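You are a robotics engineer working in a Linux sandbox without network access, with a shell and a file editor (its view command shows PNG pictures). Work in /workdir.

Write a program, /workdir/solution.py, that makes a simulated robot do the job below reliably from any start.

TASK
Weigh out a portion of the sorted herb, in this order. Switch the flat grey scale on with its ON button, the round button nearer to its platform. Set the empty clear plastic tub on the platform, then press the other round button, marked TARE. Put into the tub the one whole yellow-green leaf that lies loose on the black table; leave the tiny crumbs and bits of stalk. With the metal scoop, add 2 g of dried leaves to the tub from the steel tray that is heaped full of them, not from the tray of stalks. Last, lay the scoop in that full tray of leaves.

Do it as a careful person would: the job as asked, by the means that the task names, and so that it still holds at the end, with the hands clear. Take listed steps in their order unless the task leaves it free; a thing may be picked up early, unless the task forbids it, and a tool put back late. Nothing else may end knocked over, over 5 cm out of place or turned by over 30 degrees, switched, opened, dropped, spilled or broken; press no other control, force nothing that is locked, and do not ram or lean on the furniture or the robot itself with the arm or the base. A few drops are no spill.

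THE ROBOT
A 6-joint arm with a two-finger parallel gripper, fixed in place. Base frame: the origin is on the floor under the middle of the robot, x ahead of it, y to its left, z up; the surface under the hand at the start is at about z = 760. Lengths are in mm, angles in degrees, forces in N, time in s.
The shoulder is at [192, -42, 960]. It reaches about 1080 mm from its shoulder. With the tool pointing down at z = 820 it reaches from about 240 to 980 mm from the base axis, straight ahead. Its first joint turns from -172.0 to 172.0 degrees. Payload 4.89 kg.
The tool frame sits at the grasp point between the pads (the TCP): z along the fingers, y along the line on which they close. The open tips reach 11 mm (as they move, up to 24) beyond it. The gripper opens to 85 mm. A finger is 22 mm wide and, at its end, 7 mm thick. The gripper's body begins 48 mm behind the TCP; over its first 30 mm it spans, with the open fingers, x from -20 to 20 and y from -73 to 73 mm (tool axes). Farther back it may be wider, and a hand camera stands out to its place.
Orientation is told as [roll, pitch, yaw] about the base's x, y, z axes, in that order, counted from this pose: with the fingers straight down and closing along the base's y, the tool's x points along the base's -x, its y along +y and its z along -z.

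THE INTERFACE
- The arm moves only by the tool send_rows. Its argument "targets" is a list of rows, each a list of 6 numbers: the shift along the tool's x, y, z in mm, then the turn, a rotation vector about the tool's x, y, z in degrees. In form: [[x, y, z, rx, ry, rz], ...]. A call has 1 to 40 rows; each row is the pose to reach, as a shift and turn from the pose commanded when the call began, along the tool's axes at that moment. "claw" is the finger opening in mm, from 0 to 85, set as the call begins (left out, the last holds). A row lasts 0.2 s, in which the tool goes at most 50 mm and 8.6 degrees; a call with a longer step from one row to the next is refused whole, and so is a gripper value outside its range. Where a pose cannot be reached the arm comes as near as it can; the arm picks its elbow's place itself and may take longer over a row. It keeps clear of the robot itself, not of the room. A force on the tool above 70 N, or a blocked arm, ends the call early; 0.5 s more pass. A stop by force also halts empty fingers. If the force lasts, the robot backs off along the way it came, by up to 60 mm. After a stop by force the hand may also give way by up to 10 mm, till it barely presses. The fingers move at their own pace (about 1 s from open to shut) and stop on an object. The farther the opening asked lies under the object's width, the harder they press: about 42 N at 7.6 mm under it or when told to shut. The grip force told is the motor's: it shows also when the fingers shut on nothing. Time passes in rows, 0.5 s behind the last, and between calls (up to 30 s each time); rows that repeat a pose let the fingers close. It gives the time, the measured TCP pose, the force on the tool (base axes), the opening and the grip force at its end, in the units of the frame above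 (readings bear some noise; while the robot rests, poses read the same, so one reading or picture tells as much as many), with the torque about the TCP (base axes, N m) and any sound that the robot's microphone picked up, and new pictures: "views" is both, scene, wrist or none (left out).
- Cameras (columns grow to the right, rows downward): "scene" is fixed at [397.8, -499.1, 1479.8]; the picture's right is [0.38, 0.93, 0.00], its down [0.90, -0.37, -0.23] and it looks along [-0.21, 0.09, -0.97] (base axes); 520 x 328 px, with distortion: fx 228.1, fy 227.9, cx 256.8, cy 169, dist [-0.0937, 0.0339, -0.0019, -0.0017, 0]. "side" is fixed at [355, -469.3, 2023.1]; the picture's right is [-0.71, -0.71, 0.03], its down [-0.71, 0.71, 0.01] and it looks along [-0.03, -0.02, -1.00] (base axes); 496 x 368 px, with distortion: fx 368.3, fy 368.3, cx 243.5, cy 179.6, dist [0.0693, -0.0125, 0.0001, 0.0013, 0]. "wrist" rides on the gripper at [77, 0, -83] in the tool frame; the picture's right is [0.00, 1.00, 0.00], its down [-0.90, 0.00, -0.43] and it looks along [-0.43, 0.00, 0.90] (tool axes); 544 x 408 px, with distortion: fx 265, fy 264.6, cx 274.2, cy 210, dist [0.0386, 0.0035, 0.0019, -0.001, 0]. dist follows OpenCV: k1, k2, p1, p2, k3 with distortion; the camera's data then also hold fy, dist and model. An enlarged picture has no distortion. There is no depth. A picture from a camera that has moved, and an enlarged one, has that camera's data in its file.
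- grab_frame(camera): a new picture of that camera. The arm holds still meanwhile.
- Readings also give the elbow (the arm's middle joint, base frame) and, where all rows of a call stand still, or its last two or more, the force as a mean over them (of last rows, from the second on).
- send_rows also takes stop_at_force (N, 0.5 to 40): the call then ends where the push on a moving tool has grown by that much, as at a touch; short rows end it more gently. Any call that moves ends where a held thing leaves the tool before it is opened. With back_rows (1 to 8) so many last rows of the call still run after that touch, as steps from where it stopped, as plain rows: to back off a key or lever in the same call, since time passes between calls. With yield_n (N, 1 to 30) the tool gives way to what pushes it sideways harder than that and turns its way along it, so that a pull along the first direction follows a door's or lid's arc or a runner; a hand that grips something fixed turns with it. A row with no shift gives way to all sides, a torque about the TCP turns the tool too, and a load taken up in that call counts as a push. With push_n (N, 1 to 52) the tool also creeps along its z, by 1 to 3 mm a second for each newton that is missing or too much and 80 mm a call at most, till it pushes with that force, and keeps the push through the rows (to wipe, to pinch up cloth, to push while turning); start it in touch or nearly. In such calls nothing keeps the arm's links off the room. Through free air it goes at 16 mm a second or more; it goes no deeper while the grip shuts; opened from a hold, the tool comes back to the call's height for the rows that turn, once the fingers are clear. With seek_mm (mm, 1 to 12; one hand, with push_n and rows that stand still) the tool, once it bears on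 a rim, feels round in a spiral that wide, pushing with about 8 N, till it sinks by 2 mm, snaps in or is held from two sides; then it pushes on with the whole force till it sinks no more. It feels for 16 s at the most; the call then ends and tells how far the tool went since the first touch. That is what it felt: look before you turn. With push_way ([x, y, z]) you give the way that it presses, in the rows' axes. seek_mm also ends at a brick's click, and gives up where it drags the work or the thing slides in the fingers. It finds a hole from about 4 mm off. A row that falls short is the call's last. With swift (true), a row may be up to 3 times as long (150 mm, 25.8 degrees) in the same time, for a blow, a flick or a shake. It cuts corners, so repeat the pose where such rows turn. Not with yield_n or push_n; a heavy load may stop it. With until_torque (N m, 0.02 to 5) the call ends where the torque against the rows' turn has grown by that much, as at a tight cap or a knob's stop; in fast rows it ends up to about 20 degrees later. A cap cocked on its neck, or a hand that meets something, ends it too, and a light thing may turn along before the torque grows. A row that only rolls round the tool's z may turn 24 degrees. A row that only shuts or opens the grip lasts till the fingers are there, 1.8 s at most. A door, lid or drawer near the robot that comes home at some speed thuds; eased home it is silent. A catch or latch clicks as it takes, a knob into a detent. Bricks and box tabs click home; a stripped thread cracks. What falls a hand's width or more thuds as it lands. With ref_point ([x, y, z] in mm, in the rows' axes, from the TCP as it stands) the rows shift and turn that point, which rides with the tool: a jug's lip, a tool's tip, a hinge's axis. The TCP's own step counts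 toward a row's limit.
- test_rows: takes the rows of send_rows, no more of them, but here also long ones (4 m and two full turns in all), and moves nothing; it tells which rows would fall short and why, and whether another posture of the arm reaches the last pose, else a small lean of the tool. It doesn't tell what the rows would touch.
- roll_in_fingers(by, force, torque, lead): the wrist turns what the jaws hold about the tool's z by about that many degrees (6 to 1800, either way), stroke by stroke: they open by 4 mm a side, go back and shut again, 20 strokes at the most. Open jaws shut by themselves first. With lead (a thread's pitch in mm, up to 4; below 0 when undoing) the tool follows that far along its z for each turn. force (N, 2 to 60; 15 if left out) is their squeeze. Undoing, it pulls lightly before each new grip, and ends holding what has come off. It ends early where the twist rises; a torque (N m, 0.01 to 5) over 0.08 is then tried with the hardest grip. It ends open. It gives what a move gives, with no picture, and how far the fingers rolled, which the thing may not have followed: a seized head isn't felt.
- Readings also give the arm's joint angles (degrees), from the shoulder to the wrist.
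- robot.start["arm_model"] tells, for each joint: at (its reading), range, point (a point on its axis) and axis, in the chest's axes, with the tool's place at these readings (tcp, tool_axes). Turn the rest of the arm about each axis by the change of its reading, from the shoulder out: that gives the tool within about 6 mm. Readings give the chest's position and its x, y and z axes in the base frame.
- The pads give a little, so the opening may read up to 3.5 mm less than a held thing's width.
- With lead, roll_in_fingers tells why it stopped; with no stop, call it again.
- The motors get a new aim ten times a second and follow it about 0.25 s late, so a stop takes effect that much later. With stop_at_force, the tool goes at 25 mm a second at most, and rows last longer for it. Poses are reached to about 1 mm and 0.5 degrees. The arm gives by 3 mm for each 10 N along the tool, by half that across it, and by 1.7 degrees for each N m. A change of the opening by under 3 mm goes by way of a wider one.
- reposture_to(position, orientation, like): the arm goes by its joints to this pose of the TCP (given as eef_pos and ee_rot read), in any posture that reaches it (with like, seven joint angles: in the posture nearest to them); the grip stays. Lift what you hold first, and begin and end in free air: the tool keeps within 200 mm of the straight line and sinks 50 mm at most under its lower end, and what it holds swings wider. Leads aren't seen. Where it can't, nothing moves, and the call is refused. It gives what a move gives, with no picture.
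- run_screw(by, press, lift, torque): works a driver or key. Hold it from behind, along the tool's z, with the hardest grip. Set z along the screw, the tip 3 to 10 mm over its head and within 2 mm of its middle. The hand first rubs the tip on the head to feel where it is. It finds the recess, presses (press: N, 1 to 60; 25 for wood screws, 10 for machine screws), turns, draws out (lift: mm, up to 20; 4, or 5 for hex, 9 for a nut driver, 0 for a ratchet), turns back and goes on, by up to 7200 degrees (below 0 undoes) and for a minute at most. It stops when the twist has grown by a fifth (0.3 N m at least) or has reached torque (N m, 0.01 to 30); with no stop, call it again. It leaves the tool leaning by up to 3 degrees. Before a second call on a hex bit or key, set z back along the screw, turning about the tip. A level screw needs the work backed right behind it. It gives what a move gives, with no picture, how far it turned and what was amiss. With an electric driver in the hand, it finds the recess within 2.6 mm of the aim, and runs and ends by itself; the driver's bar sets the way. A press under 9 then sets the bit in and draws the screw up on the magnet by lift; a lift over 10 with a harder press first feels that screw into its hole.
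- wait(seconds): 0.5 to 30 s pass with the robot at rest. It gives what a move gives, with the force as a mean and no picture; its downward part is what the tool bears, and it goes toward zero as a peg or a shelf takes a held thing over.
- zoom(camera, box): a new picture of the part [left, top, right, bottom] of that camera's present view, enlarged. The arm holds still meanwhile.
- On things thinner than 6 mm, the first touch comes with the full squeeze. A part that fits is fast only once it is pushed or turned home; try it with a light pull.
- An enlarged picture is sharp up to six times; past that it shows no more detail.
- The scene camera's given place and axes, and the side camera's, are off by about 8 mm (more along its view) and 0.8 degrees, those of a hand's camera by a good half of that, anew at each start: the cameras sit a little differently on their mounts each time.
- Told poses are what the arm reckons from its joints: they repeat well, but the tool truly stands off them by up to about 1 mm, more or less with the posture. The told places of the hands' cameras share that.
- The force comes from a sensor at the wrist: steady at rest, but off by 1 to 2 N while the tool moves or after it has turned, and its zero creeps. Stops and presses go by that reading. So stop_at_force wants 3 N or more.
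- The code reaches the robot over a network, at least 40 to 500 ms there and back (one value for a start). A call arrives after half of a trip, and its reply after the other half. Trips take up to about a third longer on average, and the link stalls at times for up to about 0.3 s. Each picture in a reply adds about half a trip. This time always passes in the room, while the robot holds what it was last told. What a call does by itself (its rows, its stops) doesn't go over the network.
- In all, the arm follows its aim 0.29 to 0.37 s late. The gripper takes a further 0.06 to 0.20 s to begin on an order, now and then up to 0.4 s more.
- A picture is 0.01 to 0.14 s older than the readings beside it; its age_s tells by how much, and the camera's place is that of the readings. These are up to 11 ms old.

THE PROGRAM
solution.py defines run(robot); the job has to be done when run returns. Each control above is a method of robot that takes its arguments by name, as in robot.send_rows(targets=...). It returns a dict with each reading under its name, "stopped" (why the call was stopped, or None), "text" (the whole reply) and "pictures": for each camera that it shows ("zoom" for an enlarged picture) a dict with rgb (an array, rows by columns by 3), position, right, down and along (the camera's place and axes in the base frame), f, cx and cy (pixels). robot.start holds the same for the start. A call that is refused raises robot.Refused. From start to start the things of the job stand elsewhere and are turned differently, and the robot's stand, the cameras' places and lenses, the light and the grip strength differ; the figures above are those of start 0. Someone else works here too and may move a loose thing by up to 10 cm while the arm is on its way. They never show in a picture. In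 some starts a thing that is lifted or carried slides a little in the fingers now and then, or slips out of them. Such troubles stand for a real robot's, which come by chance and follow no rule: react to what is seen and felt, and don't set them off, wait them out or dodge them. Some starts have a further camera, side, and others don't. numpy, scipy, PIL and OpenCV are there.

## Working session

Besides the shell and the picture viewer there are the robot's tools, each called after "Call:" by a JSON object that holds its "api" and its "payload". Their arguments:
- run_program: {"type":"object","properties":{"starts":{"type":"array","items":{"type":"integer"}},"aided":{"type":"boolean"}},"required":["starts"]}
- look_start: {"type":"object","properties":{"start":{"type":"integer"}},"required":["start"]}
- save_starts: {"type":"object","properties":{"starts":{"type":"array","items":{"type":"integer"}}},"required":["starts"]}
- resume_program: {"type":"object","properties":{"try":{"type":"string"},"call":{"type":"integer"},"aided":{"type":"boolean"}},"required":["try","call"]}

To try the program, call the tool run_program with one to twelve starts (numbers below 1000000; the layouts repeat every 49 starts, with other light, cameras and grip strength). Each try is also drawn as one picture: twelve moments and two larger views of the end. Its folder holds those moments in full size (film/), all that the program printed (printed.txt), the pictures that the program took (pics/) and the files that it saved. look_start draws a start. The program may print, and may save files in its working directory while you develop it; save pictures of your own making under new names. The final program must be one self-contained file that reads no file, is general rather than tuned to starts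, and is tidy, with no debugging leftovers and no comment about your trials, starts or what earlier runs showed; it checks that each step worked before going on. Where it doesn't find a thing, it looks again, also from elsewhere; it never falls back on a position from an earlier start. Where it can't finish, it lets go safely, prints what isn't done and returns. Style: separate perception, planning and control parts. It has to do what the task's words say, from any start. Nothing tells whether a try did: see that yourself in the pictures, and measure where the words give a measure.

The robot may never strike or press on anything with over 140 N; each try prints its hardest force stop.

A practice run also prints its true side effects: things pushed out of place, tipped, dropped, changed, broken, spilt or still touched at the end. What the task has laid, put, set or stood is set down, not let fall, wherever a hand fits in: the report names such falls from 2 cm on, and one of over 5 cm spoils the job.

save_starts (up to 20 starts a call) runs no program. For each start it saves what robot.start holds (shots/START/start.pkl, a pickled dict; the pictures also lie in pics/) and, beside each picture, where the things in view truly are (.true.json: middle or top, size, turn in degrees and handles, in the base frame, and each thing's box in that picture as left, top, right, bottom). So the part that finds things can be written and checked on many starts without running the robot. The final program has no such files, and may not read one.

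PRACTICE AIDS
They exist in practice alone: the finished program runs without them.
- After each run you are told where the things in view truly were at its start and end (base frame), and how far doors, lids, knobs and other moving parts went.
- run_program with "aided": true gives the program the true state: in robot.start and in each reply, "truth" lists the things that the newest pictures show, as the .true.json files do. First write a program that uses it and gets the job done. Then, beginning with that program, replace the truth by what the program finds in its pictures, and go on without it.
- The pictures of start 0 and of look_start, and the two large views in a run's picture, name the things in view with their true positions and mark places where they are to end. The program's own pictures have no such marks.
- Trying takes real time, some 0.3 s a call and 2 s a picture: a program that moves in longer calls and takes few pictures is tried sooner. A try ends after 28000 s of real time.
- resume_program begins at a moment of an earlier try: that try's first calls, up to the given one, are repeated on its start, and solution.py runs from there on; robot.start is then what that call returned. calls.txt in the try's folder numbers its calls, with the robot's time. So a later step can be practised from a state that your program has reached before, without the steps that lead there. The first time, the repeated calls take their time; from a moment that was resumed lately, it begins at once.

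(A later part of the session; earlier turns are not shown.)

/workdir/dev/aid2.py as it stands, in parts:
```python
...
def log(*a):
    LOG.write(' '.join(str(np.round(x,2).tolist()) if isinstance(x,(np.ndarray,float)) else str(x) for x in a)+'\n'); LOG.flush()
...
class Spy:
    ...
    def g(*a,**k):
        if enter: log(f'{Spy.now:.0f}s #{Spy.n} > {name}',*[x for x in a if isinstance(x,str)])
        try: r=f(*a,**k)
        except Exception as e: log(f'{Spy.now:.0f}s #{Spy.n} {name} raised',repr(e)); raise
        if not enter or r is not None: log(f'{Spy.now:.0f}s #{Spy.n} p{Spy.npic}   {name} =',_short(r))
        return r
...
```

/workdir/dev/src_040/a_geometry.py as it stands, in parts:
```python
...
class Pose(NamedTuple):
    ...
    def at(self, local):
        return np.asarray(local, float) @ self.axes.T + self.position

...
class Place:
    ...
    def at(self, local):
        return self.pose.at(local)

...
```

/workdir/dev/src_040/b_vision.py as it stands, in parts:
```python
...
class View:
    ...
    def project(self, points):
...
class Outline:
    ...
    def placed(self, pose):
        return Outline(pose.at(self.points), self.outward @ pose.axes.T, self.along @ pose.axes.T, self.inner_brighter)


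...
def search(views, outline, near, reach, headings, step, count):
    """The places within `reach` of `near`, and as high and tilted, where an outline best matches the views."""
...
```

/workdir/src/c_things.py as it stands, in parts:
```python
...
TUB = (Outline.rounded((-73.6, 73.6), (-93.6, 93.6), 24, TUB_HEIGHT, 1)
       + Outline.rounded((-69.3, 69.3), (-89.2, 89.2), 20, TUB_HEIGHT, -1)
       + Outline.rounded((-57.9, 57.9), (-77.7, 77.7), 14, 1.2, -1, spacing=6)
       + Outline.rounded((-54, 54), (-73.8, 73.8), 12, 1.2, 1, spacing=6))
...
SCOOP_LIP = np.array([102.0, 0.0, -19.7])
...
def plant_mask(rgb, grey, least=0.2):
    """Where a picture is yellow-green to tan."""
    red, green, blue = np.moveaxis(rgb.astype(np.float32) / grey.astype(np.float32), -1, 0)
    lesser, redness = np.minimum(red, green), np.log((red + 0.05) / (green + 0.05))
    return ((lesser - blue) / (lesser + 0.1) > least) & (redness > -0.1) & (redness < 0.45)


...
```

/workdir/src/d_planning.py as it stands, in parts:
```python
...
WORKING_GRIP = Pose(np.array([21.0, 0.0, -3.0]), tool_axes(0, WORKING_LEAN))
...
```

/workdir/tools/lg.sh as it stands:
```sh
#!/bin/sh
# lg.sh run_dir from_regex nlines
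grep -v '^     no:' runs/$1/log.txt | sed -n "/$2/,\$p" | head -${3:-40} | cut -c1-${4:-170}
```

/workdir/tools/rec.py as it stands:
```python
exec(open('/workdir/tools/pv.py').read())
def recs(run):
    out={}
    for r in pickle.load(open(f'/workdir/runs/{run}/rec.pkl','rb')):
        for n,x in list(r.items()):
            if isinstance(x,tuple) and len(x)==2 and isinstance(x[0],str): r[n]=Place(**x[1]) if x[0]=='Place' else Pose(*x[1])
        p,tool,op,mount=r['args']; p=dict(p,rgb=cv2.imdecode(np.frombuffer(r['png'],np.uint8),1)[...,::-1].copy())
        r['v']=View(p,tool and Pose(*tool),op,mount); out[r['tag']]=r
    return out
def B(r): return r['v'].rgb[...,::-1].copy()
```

Call:
{"api": "run_program", "payload": {"starts": [26,35,21,9,0,29], "aided": true}}

```text
start 26: the program ran to its end; ended at 1137 s after 495 calls; force stops 0; side effects: none; picture: runs/042_start26/film.png
truly, at the start (base frame, mm): scale power button middle [226.0, -529.0, 777.0], slid to -0.0 (shut 0.0, open 2.0); weighing tub middle [33.0, -650.0, 782.0], turned 175.0 degrees; scale platform top [305.0, -588.0, 781.0], turned -135.0 degrees; scale tare button middle [210.0, -514.0, 777.0], slid to -0.0 (shut 0.0, open 2.0); stemmed leaf middle [348.0, -469.0, 763.0], turned 124.0 degrees; tea scoop middle [424.0, -297.0, 777.0], turned -47.0 degrees; herb tray middle [697.0, -563.0, 782.0], turned -135.0 degrees; herb tray top [697.0, -563.0, 763.0], turned -135.0 degrees
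truly, at the end (base frame, mm): scale power button middle [226.0, -529.0, 777.0], slid to -0.0 (shut 0.0, open 2.0); weighing tub middle [302.0, -592.0, 803.0], turned 135.0 degrees; scale platform top [305.0, -588.0, 781.0], turned -135.0 degrees; scale tare button middle [210.0, -514.0, 777.0], slid to -0.0 (shut 0.0, open 2.0); stemmed leaf middle [283.0, -620.0, 787.0], turned 57.0 degrees; tea scoop middle [681.0, -550.0, 789.0], turned 164.0 degrees; herb tray middle [697.0, -563.0, 782.0], turned -135.0 degrees; herb tray top [697.0, -563.0, 763.0], turned -135.0 degrees; kitchen scale middle [283.0, -566.0, 770.0], turned -135.0 degrees; leaf crumb middle [332.0, -728.0, 761.0], turned -125.0 degrees; stalk end middle [425.0, -569.0, 761.0], turned 15.0 degrees; small screw lid middle [120.0, -884.0, 767.0], turned -135.0 degrees; stalk tray middle [552.0, -743.0, 782.0], turned -135.0 degrees
truly, parts that move: scale power button slides from 0 (shut) to 2 (open) mm: -0 at the start, -0 to 1.3 on the way, -0 at the end; scale tare button slides from 0 (shut) to 2 (open) mm: -0 at the start, -0 to 1.2 on the way, -0 at the end
Done: the leaf and 2 g of dried leaves are in the tub, and the scoop lies in the tray.
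G G G 306 767 [1113] =0 250 279 464 [1947] =0 386 [2258] =0 265 [1809] =2 ~1.4 G G 189 495 [2367] =2 210 [2324] =2 160 122 90 61 123 144 201 [2281] ~1.1 =2 G 115 240 [2506] =3 G ~1.0 area 3853

start 35: the program ran to its end; ended at 1283 s after 578 calls; force stops 0; side effects: none; picture: runs/042_start35/film.png
truly, at the start (base frame, mm): scale power button middle [584.0, -315.0, 777.0], slid to -0.0 (shut 0.0, open 2.0); weighing tub middle [533.0, -573.0, 782.0], turned 60.0 degrees; scale platform top [681.0, -300.0, 781.0], turned -90.0 degrees; scale tare button middle [562.0, -315.0, 777.0], slid to -0.0 (shut 0.0, open 2.0); stemmed leaf middle [705.0, -177.0, 763.0], turned 18.0 degrees; tea scoop middle [666.0, -28.0, 777.0], turned 71.0 degrees; herb tray middle [941.0, -6.0, 782.0], turned -90.0 degrees; herb tray top [941.0, -6.0, 763.0], turned -90.0 degrees; stalk end middle [739.0, -8.0, 761.0], turned -55.0 degrees; stalk end middle [752.0, -202.0, 761.0], turned 60.0 degrees; kitchen scale middle [650.0, -300.0, 770.0], turned -90.0 degrees; stalk end middle [740.0, 164.0, 761.0], turned 10.0 degrees; leaf jar middle [888.0, 241.0, 886.0], turned -78.0 degrees; stalk tray middle [966.0, -235.0, 782.0], turned -90.0 degrees
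truly, at the end (base frame, mm): scale power button middle [584.0, -315.0, 777.0], slid to -0.0 (shut 0.0, open 2.0); weighing tub middle [680.0, -300.0, 803.0], turned 1.0 degrees; scale platform top [681.0, -300.0, 781.0], turned -90.0 degrees; scale tare button middle [562.0, -315.0, 777.0], slid to -0.0 (shut 0.0, open 2.0); stemmed leaf middle [680.0, -326.0, 787.0], turned 98.0 degrees; tea scoop middle [922.0, -7.0, 789.0], turned -150.0 degrees; herb tray middle [941.0, -6.0, 782.0], turned -90.0 degrees; herb tray top [941.0, -6.0, 763.0], turned -90.0 degrees; kitchen scale middle [650.0, -300.0, 770.0], turned -90.0 degrees; leaf crumb middle [800.0, -380.0, 761.0], turned -80.0 degrees; stalk end middle [752.0, -202.0, 761.0], turned 60.0 degrees; small screw lid middle [760.0, -640.0, 767.0], turned -90.0 degrees; stalk tray middle [966.0, -235.0, 782.0], turned -90.0 degrees; open packing jar middle [825.0, -715.0, 812.0], turned -75.0 degrees; syrup pump middle [1003.0, -630.0, 924.0], slid to -0.0 (shut 0.0, open 13.0)
truly, parts that move: scale power button slides from 0 (shut) to 2 (open) mm: -0 at the start, -0 to 1.2 on the way, -0 at the end; scale tare button slides from 0 (shut) to 2 (open) mm: -0 at the start, -0 to 1.4 on the way, -0 at the end; syrup pump slides from 0 (shut) to 13 (open) mm: -0 at the start, -0 to -0 on the way, -0 at the end
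Done: the leaf and 2 g of dried leaves are in the tub, and the scoop lies in the tray.
G G 637 [804] =0 644 [1646] =0 505 [2146] =0 277 [1714] =0 ~1.1 65 G 261 202 327 [2104] =2 ~1.1 49 G ~1.1 12 G 17 244 [2583] ~1.1 =2 G 162 [2341] =2 53 44 37 47 112 251 ~1.0 [2555] ~1.1 =2 G G ~1.0 G 26 23 20 74 22 262 ~1.3 [2928] ~1.8 =2 G area 2884

start 21: the program ran to its end; ended at 571 s after 319 calls; force stops 0; side effects: none; picture: runs/042_start21/film.png
truly, at the start (base frame, mm): scale power button middle [190.0, -564.0, 777.0], slid to -0.0 (shut 0.0, open 2.0); weighing tub middle [28.0, -733.0, 782.0], turned 37.0 degrees; scale platform top [270.0, -623.0, 781.0], turned -135.0 degrees; stemmed leaf middle [596.0, -342.0, 763.0], turned -16.0 degrees; tea scoop middle [296.0, -331.0, 777.0], turned -89.0 degrees; herb tray middle [661.0, -599.0, 782.0], turned -135.0 degrees; herb tray top [661.0, -599.0, 763.0], turned -135.0 degrees; filter bag pack middle [-212.0, -990.0, 773.0]; small screw lid middle [85.0, -919.0, 767.0], turned -135.0 degrees
truly, at the end (base frame, mm): scale power button middle [190.0, -564.0, 777.0], slid to -0.0 (shut 0.0, open 2.0); weighing tub middle [272.0, -624.0, 803.0], turned -45.0 degrees; scale platform top [270.0, -623.0, 781.0], turned -135.0 degrees; scale tare button middle [175.0, -549.0, 777.0], slid to -0.0 (shut 0.0, open 2.0); stemmed leaf middle [254.0, -641.0, 787.0], turned -15.0 degrees; tea scoop middle [349.0, -310.0, 772.0], turned -131.0 degrees; herb tray middle [661.0, -599.0, 782.0], turned -135.0 degrees; herb tray top [661.0, -599.0, 763.0], turned -135.0 degrees; kitchen scale middle [248.0, -601.0, 770.0], turned -135.0 degrees; leaf crumb middle [297.0, -764.0, 761.0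], turned -125.0 degrees; stalk end middle [389.0, -604.0, 761.0], turned 15.0 degrees; small screw lid middle [85.0, -919.0, 767.0], turned -135.0 degrees; stalk tray middle [517.0, -779.0, 782.0], turned -135.0 degrees; open packing jar middle [78.0, -1018.0, 812.0], turned -120.0 degrees; syrup pump middle [264.0, -1084.0, 924.0], slid to -0.0 (shut 0.0, open 13.0)
truly, parts that move: scale power button slides from 0 (shut) to 2 (open) mm: -0 at the start, -0 to 1.3 on the way, -0 at the end; scale tare button slides from 0 (shut) to 2 (open) mm: -0 at the start, -0 to 1.3 on the way, -0 at the end; syrup pump slides from 0 (shut) to 13 (open) mm: -0 at the start, -0 to -0 on the way, -0 at the end
Stopped: the scoop was not found. Not done: adding 2 g of dried leaves; laying the scoop in the tray; checking the portion at the end.
G 390 671 [1380] ~1.4 =0 G 530 [1619] =0 346 [1078] =0 37 84 449 [1178] =0 479 [1607] =0 ~1.6 area 1705

start 9: the program ran to its end; ended at 1103 s after 483 calls; force stops 0; side effects: none; picture: runs/042_start9/film.png
truly, at the start (base frame, mm): scale power button middle [190.0, -564.0, 777.0], slid to -0.0 (shut 0.0, open 2.0); weighing tub middle [15.0, -675.0, 782.0], turned 72.0 degrees; scale platform top [270.0, -623.0, 781.0], turned -135.0 degrees; scale tare button middle [175.0, -549.0, 777.0], slid to -0.0 (shut 0.0, open 2.0); stemmed leaf middle [494.0, -275.0, 763.0], turned -171.0 degrees; tea scoop middle [562.0, -179.0, 777.0], turned 134.0 degrees; herb tray middle [661.0, -599.0, 782.0], turned -135.0 degrees; herb tray top [661.0, -599.0, 763.0], turned -135.0 degrees; kitchen scale middle [248.0, -601.0, 770.0], turned -135.0 degrees
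truly, at the end (base frame, mm): scale power button middle [190.0, -564.0, 777.0], slid to -0.0 (shut 0.0, open 2.0); weighing tub middle [270.0, -624.0, 803.0], turned 135.0 degrees; scale platform top [270.0, -623.0, 781.0], turned -135.0 degrees; scale tare button middle [175.0, -549.0, 777.0], slid to -0.0 (shut 0.0, open 2.0); stemmed leaf middle [256.0, -641.0, 787.0], turned -176.0 degrees; tea scoop middle [645.0, -586.0, 789.0], turned 164.0 degrees; herb tray middle [661.0, -599.0, 782.0], turned -135.0 degrees; herb tray top [661.0, -599.0, 763.0], turned -135.0 degrees; kitchen scale middle [248.0, -601.0, 770.0], turned -135.0 degrees; leaf crumb middle [297.0, -764.0, 761.0], turned -125.0 degrees; stalk end middle [389.0, -604.0, 761.0], turned 15.0 degrees; small screw lid middle [85.0, -919.0, 767.0], turned -135.0 degrees; stalk tray middle [517.0, -779.0, 782.0], turned -135.0 degrees; open packing jar middle [78.0, -1018.0, 812.0], turned -120.0 degrees; syrup pump middle [264.0, -1084.0, 924.0], slid to -0.0 (shut 0.0, open 13.0)
truly, parts that move: scale power button slides from 0 (shut) to 2 (open) mm: -0 at the start, -0 to 1.3 on the way, -0 at the end; scale tare button slides from 0 (shut) to 2 (open) mm: -0 at the start, -0 to 1.3 on the way, -0 at the end; syrup pump slides from 0 (shut) to 13 (open) mm: -0 at the start, -0 to -0 on the way, -0 at the end
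Done: the leaf and 2 g of dried leaves are in the tub, and the scoop lies in the tray.
G G 651 [1028] =0 709 [2054] =0 404 ~1.1 [2083] ~1.6 =0 G 294 [1994] =0 276 [1896] =0 278 [1885] =0 364 [2242] =0 461 [1948] =0 339 [2128] ~1.3 =0 G G 185 235 366 [2592] =0 629 [2169] =0 439 [2859] =2 492 [2704] =2 ~1.2 G 373 [2570] =2 329 [2769] =2 352 [2809] =2 area 2958

start 0: the program ran to its end; ended at 249 s after 198 calls; force stops 0; side effects: whole leaf is still touched; whole leaf does not stay where it was left; picture: runs/042_start0/film.png
truly, at the start (base frame, mm): scale power button middle [190.0, -564.0, 777.0], slid to -0.0 (shut 0.0, open 2.0); weighing tub middle [-13.0, -790.0, 782.0], turned -51.0 degrees; scale platform top [269.0, -623.0, 781.0], turned -135.0 degrees; scale tare button middle [175.0, -549.0, 777.0], slid to -0.0 (shut 0.0, open 2.0); stemmed leaf middle [353.0, -508.0, 763.0], turned -1.0 degrees; tea scoop middle [479.0, -139.0, 777.0], turned -102.0 degrees; herb tray middle [661.0, -599.0, 782.0], turned -135.0 degrees; herb tray top [661.0, -599.0, 763.0], turned -135.0 degrees; kitchen scale middle [247.0, -601.0, 770.0], turned -135.0 degrees
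truly, at the end (base frame, mm): scale power button middle [190.0, -564.0, 777.0], slid to -0.0 (shut 0.0, open 2.0); weighing tub middle [269.0, -624.0, 803.0], turned -46.0 degrees; scale platform top [269.0, -623.0, 781.0], turned -135.0 degrees; scale tare button middle [175.0, -549.0, 777.0], slid to -0.0 (shut 0.0, open 2.0); stemmed leaf middle [206.0, -642.0, 955.0], turned -170.0 degrees; tea scoop middle [479.0, -139.0, 777.0], turned -102.0 degrees; herb tray middle [661.0, -599.0, 782.0], turned -135.0 degrees; herb tray top [661.0, -599.0, 763.0], turned -135.0 degrees; kitchen scale middle [247.0, -601.0, 770.0], turned -135.0 degrees; leaf crumb middle [297.0, -764.0, 761.0], turned -125.0 degrees; stalk end middle [389.0, -604.0, 761.0], turned 15.0 degrees; small screw lid middle [85.0, -919.0, 767.0], turned -135.0 degrees; stalk tray middle [517.0, -779.0, 782.0], turned -135.0 degrees; open packing jar middle [78.0, -1018.0, 812.0], turned -120.0 degrees; syrup pump middle [264.0, -1084.0, 924.0], slid to -0.0 (shut 0.0, open 13.0)
truly, parts that move: scale power button slides from 0 (shut) to 2 (open) mm: -0 at the start, -0 to 1.3 on the way, -0 at the end; scale tare button slides from 0 (shut) to 2 (open) mm: -0 at the start, -0 to 1.4 on the way, -0 at the end; syrup pump slides from 0 (shut) to 13 (open) mm: -0 at the start, -0 to -0 on the way, -0 at the end
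Stopped: the leaf was not found. Not done: putting the whole leaf into the tub; adding 2 g of dried leaves; laying the scoop in the tray; checking the portion at the end.
area -638

start 29: the program ran to its end; ended at 992 s after 393 calls; force stops 0; side effects: none; picture: runs/042_start29/film.png
truly, at the start (base frame, mm): scale power button middle [190.0, -494.0, 777.0], slid to -0.0 (shut 0.0, open 2.0); weighing tub middle [2.0, -641.0, 782.0], turned -22.0 degrees; scale platform top [269.0, -552.0, 781.0], turned -135.0 degrees; scale tare button middle [175.0, -478.0, 777.0], slid to -0.0 (shut 0.0, open 2.0); stemmed leaf middle [411.0, -475.0, 763.0], turned -76.0 degrees; tea scoop middle [578.0, -150.0, 777.0], turned 7.0 degrees; herb tray middle [661.0, -528.0, 782.0], turned -135.0 degrees; herb tray top [661.0, -528.0, 763.0], turned -135.0 degrees; kitchen scale middle [247.0, -530.0, 770.0], turned -135.0 degrees; small screw lid middle [85.0, -849.0, 767.0], turned -135.0 degrees
truly, at the end (base frame, mm): scale power button middle [190.0, -494.0, 777.0], slid to -0.0 (shut 0.0, open 2.0); weighing tub middle [269.0, -553.0, 803.0], turned -45.0 degrees; scale platform top [269.0, -552.0, 781.0], turned -135.0 degrees; scale tare button middle [175.0, -478.0, 777.0], slid to -0.0 (shut 0.0, open 2.0); stemmed leaf middle [254.0, -567.0, 787.0], turned -75.0 degrees; tea scoop middle [647.0, -518.0, 790.0], turned 163.0 degrees; herb tray middle [661.0, -528.0, 782.0], turned -135.0 degrees; herb tray top [661.0, -528.0, 763.0], turned -135.0 degrees; kitchen scale middle [247.0, -530.0, 770.0], turned -135.0 degrees; leaf crumb middle [297.0, -693.0, 761.0], turned -125.0 degrees; stalk end middle [389.0, -533.0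, 761.0], turned 15.0 degrees; small screw lid middle [85.0, -849.0, 767.0], turned -135.0 degrees; stalk tray middle [517.0, -708.0, 782.0], turned -135.0 degrees; open packing jar middle [78.0, -948.0, 812.0], turned -120.0 degrees; syrup pump middle [264.0, -1013.0, 924.0], slid to -0.0 (shut 0.0, open 13.0)
truly, parts that move: scale power button slides from 0 (shut) to 2 (open) mm: -0 at the start, -0 to 1.3 on the way, -0 at the end; scale tare button slides from 0 (shut) to 2 (open) mm: -0 at the start, -0 to 1.2 on the way, -0 at the end; syrup pump slides from 0 (shut) to 13 (open) mm: -0 at the start, -0 to -0 on the way, -0 at the end
Done: the leaf and 2 g of dried leaves are in the tub, and the scoop lies in the tray.
G G 660 [1042] =0 824 [2490] =0 284 [2460] =0 390 [2535] =0 184 240 [2369] ~1.3 =0 G 277 [2622] =0 200 232 237 [2450] ~1.5 =2 G 214 [2842] =2 245 [2475] =2 16 26 11 19 14 47 101 245 [2677] =2 20 46 38 83 29 211 [3015] =2 ~1.3 area 2936
```

```bash
cd /workdir; grep -h SEAT runs/042_start21/log.txt | cut -c1-150; echo; grep -v '^     no:' runs/042_start21/log.txt | tail -42 | cut -c1-160
```

```text
SEAT 0.32 roll 3 lean 42 yaw -0 x 21 z 1 | true centre [ 18.  -1. -16.] handle [-33.   1. -13.] slope -3 tilt 0
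SEAT 0.35 roll 3 lean 42 yaw 0 x 17 z 1 | true centre [ 20.  -1. -16.] handle [-31.   0. -17.] slope 0 tilt 12
SEAT 0.37 roll 4 lean 42 yaw 0 x 16 z 1 | true centre [ 19.  -1. -16.] handle [-31.   0. -17.] slope 1 tilt 12
SEAT 0.39 roll 3 lean 42 yaw -1 x 16 z -2 | true centre [ 21.  -1. -17.] handle [-29.   0. -20.] slope 3 tilt 14
SEAT 0.37 roll 2 lean 42 yaw -1 x 16 z -1 | true centre [ 21.  -1. -17.] handle [-29.   1. -20.] slope 4 tilt 12
SEAT 1.35 roll 4 lean 33 yaw -0 x 12 z 2 | true centre [ 28.  -2. -19.] handle [-22.   0. -28.] slope 11 tilt 19
SEAT 0.35 roll 4 lean 42 yaw 1 x 20 z -1 | true centre [ 18.  -1. -14.] handle [-32.   2. -11.] slope -3 tilt 0
SEAT 0.33 roll 1 lean 42 yaw 1 x 20 z 1 | true centre [ 18.  -0. -13.] handle [-33.   2. -12.] slope -2 tilt 9
SEAT 0.22 roll 1 lean 42 yaw 1 x 20 z -1 | true centre [ 18.  -1. -14.] handle [-33.   2. -12.] slope -2 tilt 9
SEAT 0.47 roll 5 lean 42 yaw 1 x 21 z 0 | true centre [ 18.  -1. -13.] handle [-33.   2. -11.] slope -2 tilt 9
SEAT 0.28 roll 5 lean 42 yaw -3 x 20 z -1 | true centre [ 18.  -0. -13.] handle [-32.   1. -12.] slope -1 tilt 6
SEAT 0.30 roll 4 lean 42 yaw -1 x 20 z -1 | true centre [ 18.  -1. -12.] handle [-32.   1. -12.] slope -1 tilt 8
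SEAT 0.46 roll 6 lean 42 yaw -1 x 18 z -2 | true centre [ 18.  -1. -12.] handle [-33.   0. -12.] slope -1 tilt 8
SEAT 0.78 roll 10 lean 42 yaw -1 x 20 z -2 | true centre [ 19.   0. -12.] handle [-32.   1. -12.] slope -0 tilt 6
SEAT 0.52 roll 7 lean 42 yaw -1 x 18 z -2 | true centre [ 19.   0. -13.] handle [-32.   1. -13.] slope -1 tilt 6
SEAT 0.25 roll 5 lean 42 yaw -2 x 20 z -1 | true centre [ 18.   0. -12.] handle [-33.   1. -11.] slope -1 tilt 8
SEAT 0.71 roll 10 lean 42 yaw -2 x 16 z -2 | true centre [ 18.   0. -11.] handle [-33.   1. -12.] slope 1 tilt 7
SEAT 0.24 roll 4 lean 42 yaw -2 x 20 z -0 | true centre [ 18.   1. -12.] handle [-32.   1. -11.] slope -0 tilt 8
SEAT 0.31 roll 5 lean 42 yaw -2 x 20 z -1 | true centre [ 18.   1. -11.] handle [-33.   1. -12.] slope 0 tilt 8
SEAT 0.49 roll 7 lean 42 yaw -2 x 15 z -1 | true centre [ 18.   1. -11.] handle [-32.   1. -12.] slope 0 tilt 6
SEAT 0.50 roll 7 lean 42 yaw -2 x 15 z -1 | true centre [ 19.   0. -12.] handle [-32.   0. -11.] slope -1 tilt 6
SEAT 0.45 roll 7 lean 42 yaw -2 x 20 z -1 | true centre [ 18.   0. -12.] handle [-32.   1. -12.] slope -0 tilt 7
SEAT 0.23 roll 4 lean 42 yaw -2 x 20 z -1 | true centre [ 18.   0. -12.] handle [-32.   1. -12.] slope -0 tilt 8
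SEAT 0.55 roll 9 lean 42 yaw -3 x 20 z -1 | true centre [ 18.   1. -11.] handle [-32.   1. -12.] slope 1 tilt 6
SEAT 0.58 roll 8 lean 42 yaw -2 x 14 z -1 | true centre [ 18.   1. -11.] handle [-32.   1. -11.] slope 1 tilt 7
SEAT 1.58 roll 2 lean 31 yaw -0 x 15 z -1 | true centre [18.  1. -9.] handle [-33.   1. -10.] slope 1 tilt 11

400s #191 p89   scoop_in_hand = Pose[-14.1, 1.4, -14.5][-171.2, -41.7, -3.4]
SEAT 0.55 roll 9 lean 42 yaw -3 x 20 z -1 | true centre [ 18.   1. -11.] handle [-32.   1. -12.] slope 1 tilt 6
covered 1607
414s #197 p92   scoop_in_hand = Pose[-9.2, 0.0, -10.1][-172.1, -41.9, -1.5]
SEAT 0.58 roll 8 lean 42 yaw -2 x 14 z -1 | true centre [ 18.   1. -11.] handle [-32.   1. -11.] slope 1 tilt 7
414s #198 p93   read_display = 0
414s #198 p93   pour = [0,2245]
414s #198 > load_scoop
418s #199 p94   scoop_in_hand = Pose[-12.1, -0.2, -8.3][-178.3, -31.0, -0.1]
SEAT 1.58 roll 2 lean 31 yaw -0 x 15 z -1 | true centre [18.  1. -9.] handle [-33.   1. -10.] slope 1 tilt 11
418s #199 p94   has_moved = False
MISHAP the scoop has slid in the fingers
418s #199 load_scoop raised Mishap('the scoop has slid in the fingers')
418s #199 > let_go
   stop: stopped in row 20: the held thing left the tool; the commanded pose is now the measured on [442.0, -381.6, 820.8] [0.0, -0.7, -0.8]
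MISHAP what the fingers held slipped out of them
426s #201 p94   grip = 30.00
428s #202 > weigh
428s #202 > study_scoop
436s #211 p100   find_fallen_scoop = P(340,-327,5 y51 p4 r180 s0.46)
448s #220 p106   find_fallen_scoop = P(340,-327,1 y50 p1 r180 s0.48)
448s #220 > study_scoop
459s #229 p112   find_fallen_scoop = P(340,-327,7 y51 p5 r181 s0.48)
471s #238 p118   find_fallen_scoop = P(343,-328,24 y48 p-5 r18 s0.47)
471s #238 > study_scoop
482s #247 p124   find_fallen_scoop = None
482s #247 > study_scoop
494s #256 p130   find_fallen_scoop = P(250,-487,17 y225 p4 r173 s0.38)
506s #265 p136   find_fallen_scoop = P(243,-490,47 y226 p-1 r191 s0.38)
506s #265 > study_scoop
519s #279 p142   find_fallen_scoop = None
519s #279 > study_scoop
533s #288 p148   find_fallen_scoop = None
533s #288 > study_scoop
548s #305 p154   find_fallen_scoop = None
548s #305 > study_scoop
561s #315 p160   find_fallen_scoop = None
561s #315 weigh raised StepFailed('the scoop was not found')
561s #315 add_herb raised StepFailed('the scoop was not found')
561s #315 > let_go
569s #316 p160   grip = 84.70
covered 1705
```

```bash
cd /workdir && tools/lg.sh 042_start0 add_leaf 45 170
```

```text
102s #68 > add_leaf
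102s #68 > seek scoop
115s #78 p29   seek = P(476,-154,28 y77 p0 r12 s0.70)
115s #78 > seek leaf
121s #81 p30   find_leaf = None
125s #83 p31   find_leaf = P(355,-507,0 y-2 p-0 r-0 s0.99)
127s #85 p32   find_leaf = P(356,-506,0 y-2 p-0 r-0 s1.00)
127s #85 p32   seek = P(356,-506,0 y-2 p-0 r-0 s1.00)
127s #85 > close_in leaf
133s #88 p33   find_leaf = P(356,-506,0 y-2 p-0 r-0 s1.00)
137s #89 p34   find_leaf = P(356,-506,0 y-2 p-0 r-0 s1.00)
140s #90 p35   find_leaf = P(356,-506,0 y-2 p-0 r-0 s0.99)
140s #90 p35   close_in = [Grasp(Pose[356.6, -506.0, 788.2][-180.0, -8.0, -170.2] c32),P(356,-506,0 y-2 p-0 r-0 s0.99)]
   stop: stopped in row 5: the force on the tool changed by as much as was asked; the commanded pos [356.5, -506.3, 783.2] [0.0, 0.3, 0.5]
146s #93 p35   grip = 25.20
   stop: stopped in row 5: the force on the tool changed by as much as was asked; the commanded pos [254.2, -638.5, 809.2] [-0.3, -0.2, 0.2]
155s #97 p35   grip = 35.70
157s #98 > place_tub
157s #98 > seek tub
161s #101 p36   find_tub = P(270,-623,21 y-47 p-0 r-0 s0.77)
161s #101 p36   seek = P(270,-623,21 y-47 p-0 r-0 s0.77)
covered -638
165s #104 > seek leaf
169s #106 p39   find_leaf = None
172s #108 p40   find_leaf = None
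176s #112 p41   find_leaf = None
179s #114 p42   find_leaf = None
182s #116 p43   find_leaf = None
194s #150 p44   find_leaf = None
199s #152 p45   find_leaf = None
203s #156 p46   find_leaf = None
206s #158 p47   find_leaf = None
209s #160 p48   find_leaf = None
217s #178 p49   find_leaf = None
221s #180 p50   find_leaf = None
225s #182 p51   find_leaf = None
228s #184 p52   find_leaf = None
231s #186 p53   find_leaf = None
237s #192 p54   find_leaf = None
242s #194 p55   find_leaf = None
242s #194 seek raised StepFailed('the leaf was not found')
242s #194 add_leaf raised StepFailed('the leaf was not found')
242s #194 > let_go
243s #195 p55   grip = 85.20
covered -638
```

```bash
cd /workdir && cat tools/mont.py | head -20; ls runs/042_start0/pics | grep png | sed -n '34,46p'; ls runs/042_start21/pics | grep png | sed -n '94,112p'
```

```text
import sys,cv2,numpy as np
def mont(files,cols,out,scale=1.0,labels=None):
    ims=[cv2.imread(f) if isinstance(f,str) else f for f in files]
    h=max(i.shape[0] for i in ims); w=max(i.shape[1] for i in ims)
    rows=(len(ims)+cols-1)//cols
    M=np.zeros((rows*h,cols*w,3),np.uint8)
    for k,i in enumerate(ims):
        i=i.copy()
        lab=labels[k] if labels else (files[k][-28:] if isinstance(files[k],str) else str(k))
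        cv2.putText(i,lab,(3,14),0,0.45,(0,255,255),1)
        M[(k//cols)*h:(k//cols)*h+i.shape[0],(k%cols)*w:(k%cols)*w+i.shape[1]]=i
    if scale!=1: M=cv2.resize(M,None,fx=scale,fy=scale,interpolation=cv2.INTER_AREA if scale<1 else cv2.INTER_CUBIC)
    cv2.imwrite(out,M)
if __name__=='__main__':
    mont(sys.argv[4:],int(sys.argv[1]),sys.argv[3],float(sys.argv[2]))
102_wrist.png
104_wrist.png
108_wrist.png
109_wrist.png
111_wrist.png
124_wrist.png
126_wrist.png
128_zoom.png
130_wrist.png
132_wrist.png
136_wrist.png
139_wrist.png
141_wrist.png
236_wrist.png
237_wrist.png
238_zoom.png
239_wrist.png
245_wrist.png
246_zoom.png
248_wrist.png
249_zoom.png
251_wrist.png
252_zoom.png
254_wrist.png
255_zoom.png
257_wrist.png
258_zoom.png
260_wrist.png
261_zoom.png
264_wrist.png
265_zoom.png
267_wrist.png
```

```bash
cd /workdir && P=runs/042_start0/pics; python3 tools/mont.py 3 0.9 view/a.png $P/111_wrist.png $P/124_wrist.png $P/126_wrist.png; P=runs/042_start21/pics; python3 tools/mont.py 3 0.75 view/b.png $P/246_zoom.png $P/249_zoom.png $P/252_zoom.png $P/255_zoom.png $P/258_zoom.png $P/261_zoom.png; python3 -c "
import cv2;a=cv2.imread('view/a.png');b=cv2.imread('view/b.png');print(a.shape,b.shape)"
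```

```text
(367, 1469, 3) (615, 1224, 3)
```

View /workdir/view/a.png

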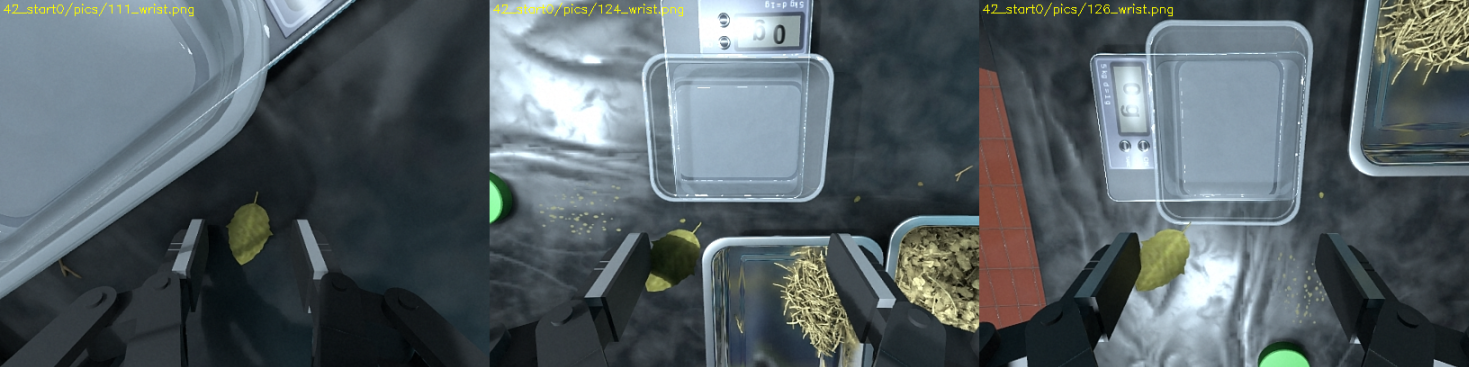

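View /workdir/view/b.png

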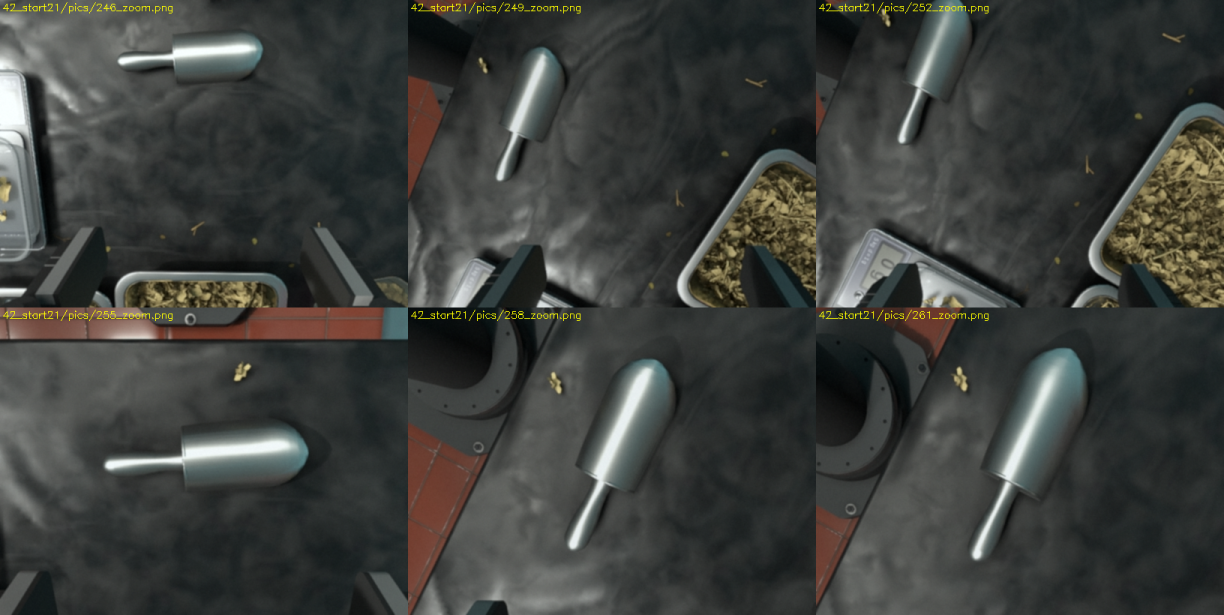

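```bash
cd /workdir && cat > /tmp/t.py <<'E'
import sys
exec(open('/workdir/tools/rec.py').read())
R=recs(sys.argv[1]); T=[r for k,r in R.items() if k.startswith('tub')]; ims=[]
for i in map(int,sys.argv[2:]):
    for r in T[2*i:2*i+2]:
        v=r['v']; im=B(r); 
        for u in v.project(TUB.placed(r['tub'].pose).points): cv2.circle(im,(int(u[0]),int(u[1])),1,(0,255,0),-1)
        m=plant_mask(v.rgb,r['grey']); im[m&(v.clear>0),2]=255
        ims.append(im)
cv2.imwrite('/workdir/view/a.png',np.vstack([np.hstack(ims[0::2]),np.hstack(ims[1::2])]))
E
python3 /tmp/t.py 042_start26 2 3 7
```

```text
(no output)
```

View /workdir/view/a.png

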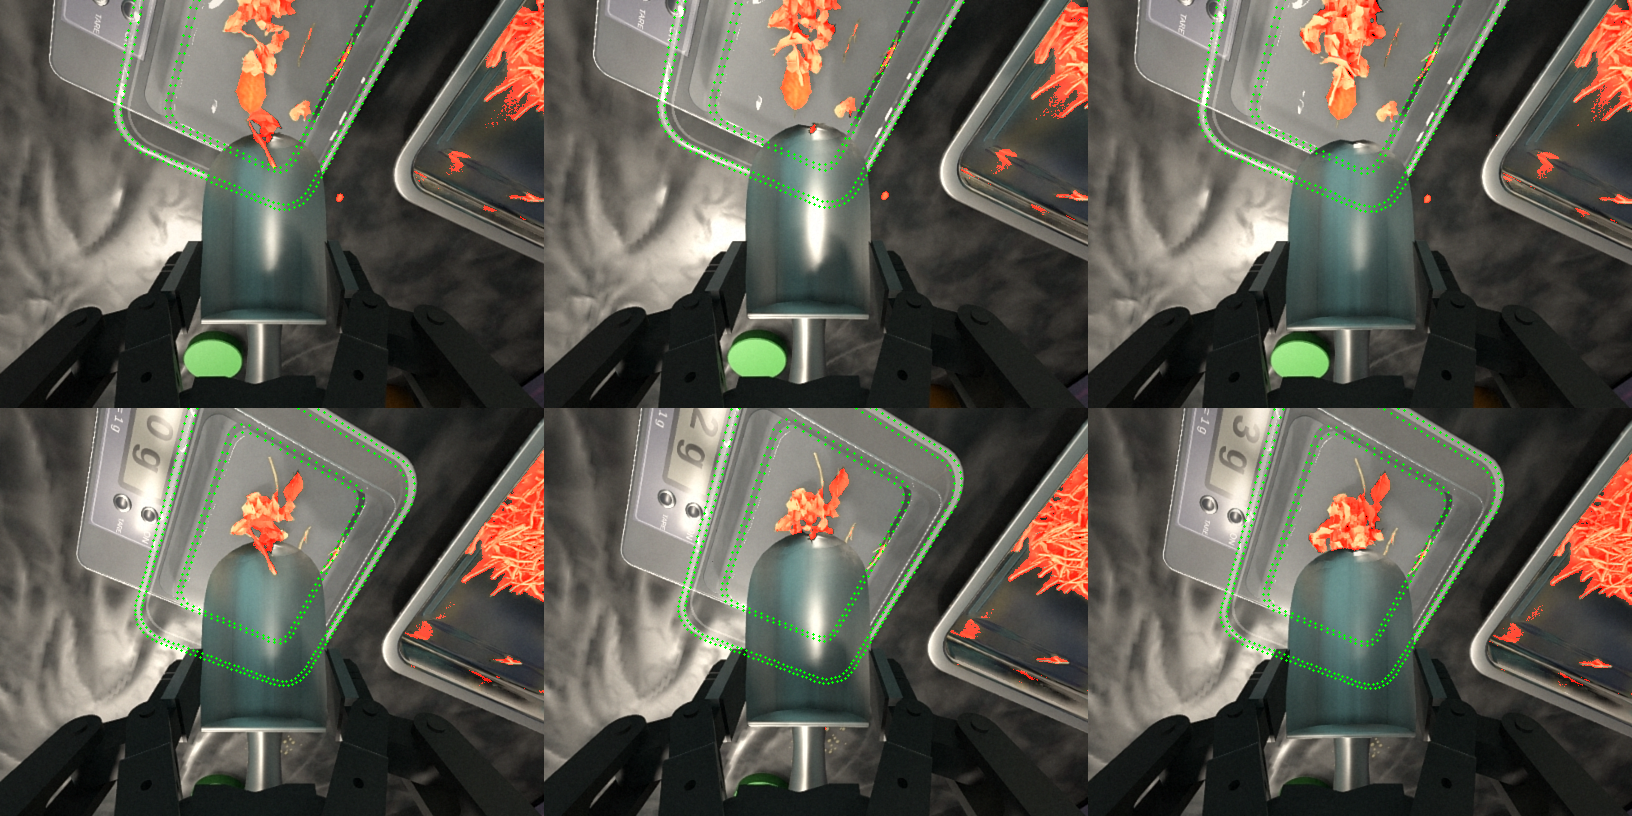

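```bash
cd /workdir && for s in 7 12 15 18 0 9 29; do echo -n "$s: "; tail -1 runs/040_start$s/printed.txt; done; cat runs/039_start7/printed.txt | tail -15 | cut -c1-200; cat > /tmp/t.py <<'E'
import sys
exec(open('/workdir/tools/rec.py').read())
rows=[]
for run in sys.argv[1:]:
    R=recs(run); ims=[]
    for k,r in R.items():
        if (k.startswith('load') and k.endswith('_1')) or k.startswith('hover'):
            im=B(r)[70:300,190:350].copy(); cv2.putText(im,'%.0f'%r['load'] if 'load' in r else '=%s'%r['shown'],(2,222),0,0.6,(0,0,255),2); ims.append(im)
    ims=ims[:20]+[ims[0]*0]*(20-len(ims)); rows+=[np.hstack(ims[:10]),np.hstack(ims[10:])]
cv2.imwrite('/workdir/view/a.png',np.vstack(rows))
E
python3 /tmp/t.py 042_start9 042_start29
```

```text
7: 853 [391] =0 1446 [741] =0 708 [935] =2 101 215 493 [1095] =2 area 2202
12: 1007 [138] =0 1483 [1507] =2 211 [1376] =2 101 82 332 [1527] =2 area 3175
15: 1204 [732] =0 893 [1416] =2 561 [1340] =2 area 3289
18: 1233 [588] =0 1364 [1428] =2 418 [1468] =2 area 2343
0: 1073 [1001] =0 885 [21] =2 694 [589] =2 area 3216
9: 2627 2009 [1148] =2 area 2374
29: 1181 [666] =0 1601 [608] =2 area 3035
(30, 14, 10, 25) 1207>64(42) 1178>233(42) 696>134(42)
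(25, 22, 45, 15) 1580>477(38) 1379>1156(38) 1490>333(42)
(45, 16, 5, 40) 1123>165(41) 1478>228(41) 1215>427(42)
(30, 12, 40, 20) 1589>625(42) 1738>651(41) 1358>622(37)
```

View /workdir/view/a.png

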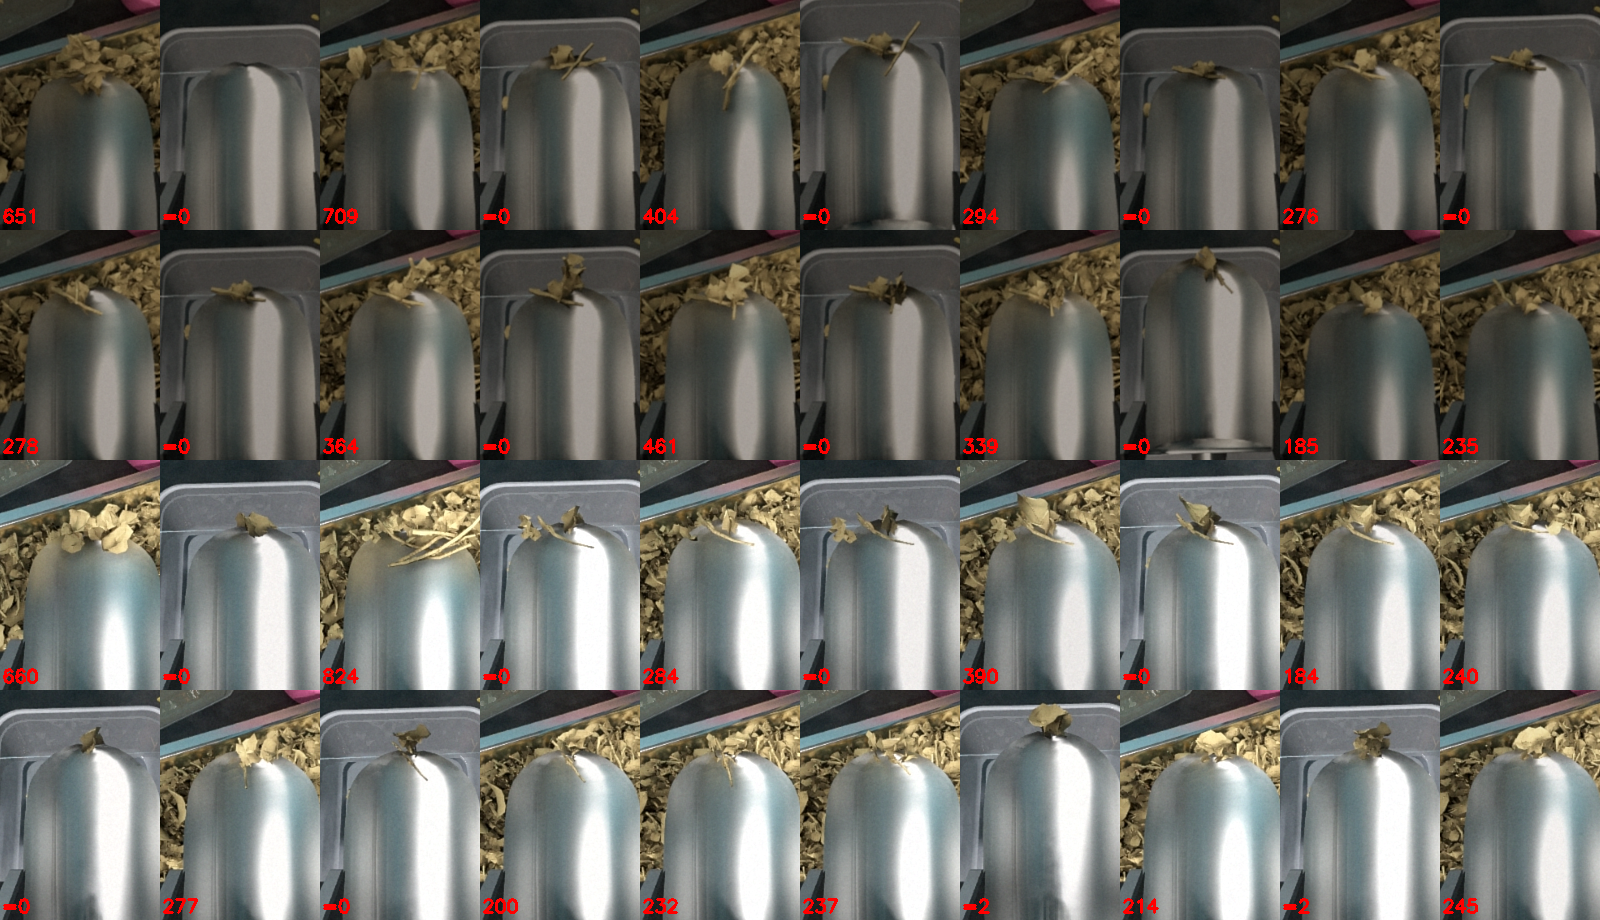

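```bash
cd /workdir && cat > tools/t_seat.py <<'E'
import sys,re
exec(open('/workdir/tools/rec.py').read()); exec(open('/workdir/src/d_planning.py').read())
def samples(run):
    R=[r for k,r in recs(run).items() if (k.startswith('load') and k.endswith('_1')) or k.startswith('hover')]
    out=[]; last=None; fresh=False
    for l in open(f'/workdir/runs/{run}/log.txt'):
        if l.startswith('SEAT'):
            m=re.search(r'centre \[(.*?)\] handle \[(.*?)\]',l); last=m and [np.array(g.split(),float) for g in m.groups()]; fresh=True
        elif '> let_go' in l or '> weigh' in l: fresh=False
        elif fresh and ('load_area =' in l or 'read_display =' in l): out.append(last); fresh=False
    assert len(out)==len(R),(len(out),len(R))
    S=[]
    for r,t in zip(R,out):
        if not t: continue
        c,h=t; a=np.arctan2(c[2]-h[2],c[0]-h[0])+np.radians(3.4); M=np.array([[np.cos(a),-np.sin(a)],[np.sin(a),np.cos(a)]]); m=((c+h)/2)[[0,2]]
        S.append(dict(r=r,tilt=np.degrees(a),lip=m+M@[109.5,-11.1],org=m+M@[7.5,8.6]))
    return S
N=np.array([-np.sin(np.radians(34)),np.cos(np.radians(34))])
def inW(h): return WORKING_GRIP@h
if __name__=='__main__':
  for run in sys.argv[1:]:
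    S=samples(run); print(run)
    print(' tilt',*['%3.0f'%s['tilt'] for s in S]); print(' orgx',*['%3.0f'%s['org'][0] for s in S]); print(' orgz',*['%3.0f'%s['org'][1] for s in S])
    print(' lip^',*['%3.0f'%((s['lip']-SCOOP_LIP[[0,2]])@N) for s in S])
    print(' err ',*['%3.0f'%((s['lip']-inW(s['r']['hold']).at(SCOOP_LIP)[[0,2]])@N) for s in S])
E
python3 tools/t_seat.py 042_start26 042_start35 042_start21 042_start9 042_start29
```

```text
Traceback (most recent call last):
  File "/workdir/tools/t_seat.py", line 22, in <module>
    S=samples(run); print(run)
  File "/workdir/tools/t_seat.py", line 11, in samples
    assert len(out)==len(R),(len(out),len(R))
           ^^^^^^^^^^^^^^^^
AssertionError: (28, 27)
```

```bash
cd /workdir && python3 - <<'E'
s=open('tools/t_seat.py').read()
s=s.replace("elif '> let_go' in l or '> weigh' in l: fresh=False","elif '> let_go' in l or '> weigh' in l or '> check_portion' in l or '> study_scoop' in l: fresh=False")
open('tools/t_seat.py','w').write(s)
E
python3 tools/t_seat.py 042_start26 042_start35 042_start21 042_start9 042_start29
```

```text
042_start26
 tilt   1   2   2   5   3   5   5   5   7   9  13   1   1   2   1   5   9   8   7   8   7   7   8  10   5   3   6
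 orgx  -1  -1   1   1   0   1   0   0   1   1   4  -1  -1  -1  -1   0   2   1   1   1   1   1   2   7  -1  -0  -1
 orgz  -6  -6  -8  -7  -8  -7  -7  -7 -11 -11 -14  -5  -6  -7  -6 -10 -13 -11 -12 -11 -12 -12 -11 -12  -7  -8  -8
 lip^  -3  -1  -4  -0  -2  -0  -0  -0  -1   3   4  -2  -3  -2  -3  -3   1   1  -2   1  -2  -2   0  -0   0  -2   2
 err    0   5   2   4   1   3   5   4   2   7   7   2   0   2   1   3   6   7   5   7   5   5  10   3   2   2   3
042_start35
 tilt   1   3   3   3   3   8   6   9   8   2   1   1   1   1   1   0   2   9   1   2   6   9   7   9   5   5   7   1   2   1   6   6   9  14
 orgx  -2   1   1   1   1   4   7   9  12  -2  -2  -2  -2  -2  -2  -1  -1   2  -0   0   1   3   3   8   8   8  12  -1  -1  -1   1   1   2  10
 orgz  -6  -7  -8  -8  -8 -11 -10 -11 -10  -6  -6  -6  -6  -6  -6  -5  -5 -11  -5  -8  -9 -11 -10 -12  -9  -9 -10  -5  -6  -5  -9  -9 -10 -13
 lip^  -3  -2  -3  -3  -3  -1  -4  -1  -5  -0  -3  -2  -3  -3  -3  -3  -0   2  -3  -3  -0   2  -1  -2  -6  -6  -6  -3  -1  -3  -0   0   3   3
 err    1   3   2   1   2   5   3   5   5  10   1   2   1   8   8  -1   8   2   1   1   4   7   5   5  -0   1   4   0   2   0   3   4   8  -1
042_start21
 tilt   5   7  14   1   2   3   3   5   2   5   2   3   3
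 orgx   1   2   8  -0   0  -1   0  -1   0  -1   1  -0  -0
 orgz  -7  -9 -13  -4  -4  -3  -4  -2  -3  -2  -3  -3  -2
 lip^  -0   0   4  -2  -0   2   1   4   1   4   0   2   3
 err    5   5   1   1   2   5   4   8   3   7   6   4   8
042_start9
 tilt   1   7   6   9   7  14   0   3   6   8   6   7   7   7   7   9   6  13   1   1   1   1  -0   1   1   5   6   5   1   1   9   9   7  10
 orgx   0   3   4   4   5  10   1   2   3   4   5   4   3   4   4   5   5  16   1   1   1   1   2   1   1   2   3   2   1   1   4   5   4   4
 orgz  -6  -9 -11 -12 -10 -13  -6  -7  -9 -10 -10 -10 -10 -10 -10 -12 -10 -12  -5  -5  -5  -5  -6  -6  -6  -8  -9  -9  -6  -6 -11 -13 -11 -12
 lip^  -4   0  -3   1  -2   3  -5  -2  -1   0  -3  -2  -1  -2  -2  -0  -3  -1  -3  -4  -4  -4  -6  -4  -4  -2  -1  -3  -4  -4   1  -1  -2   2
 err   -0   4   1   6   8   2  -1   3   2   4   1   4   3   3   3   2   1   0   0  -0  -0  -0  -1  -1  -1   2   4   2  -0   0   6   3   3   6
042_start29
 tilt   0   3   3   6   8   9   8   8   7   8  10   7   7   8   8   8  15   5   7   8   8   8   7   7   7   9  11   6   7   6   7   6  11   9   9   8   7
 orgx  -0  -0  -1   0   0   0   0   0   0   0   1  -0  -0   0   0   0   5   0   0   0   1   0   1   1   1   2   3   2   2   3   2   3   3   5   5   5   5
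 orgz  -6  -7  -8 -10 -11 -12 -11 -11 -11 -10 -14 -11 -11 -10 -11 -10 -15  -8 -10 -10 -10  -9 -10 -10 -10 -12 -14 -10 -10 -11 -10 -11 -13 -12 -11 -10 -11
 lip^  -5  -1  -2  -1   1   3   1   1  -0   2   2   0   0   2   1   2   7  -1   1   2   2   3   0   0   0   2   3  -2  -0  -3  -0  -3   3  -0   0  -1  -3
 err   -1   4   2   4   7   7   6   6   5   7   1   4   5   7   6   7   6   3   5   7   6   6   4   6   6   8   7   2   3   2   4   2   7   8   7   6   0
```

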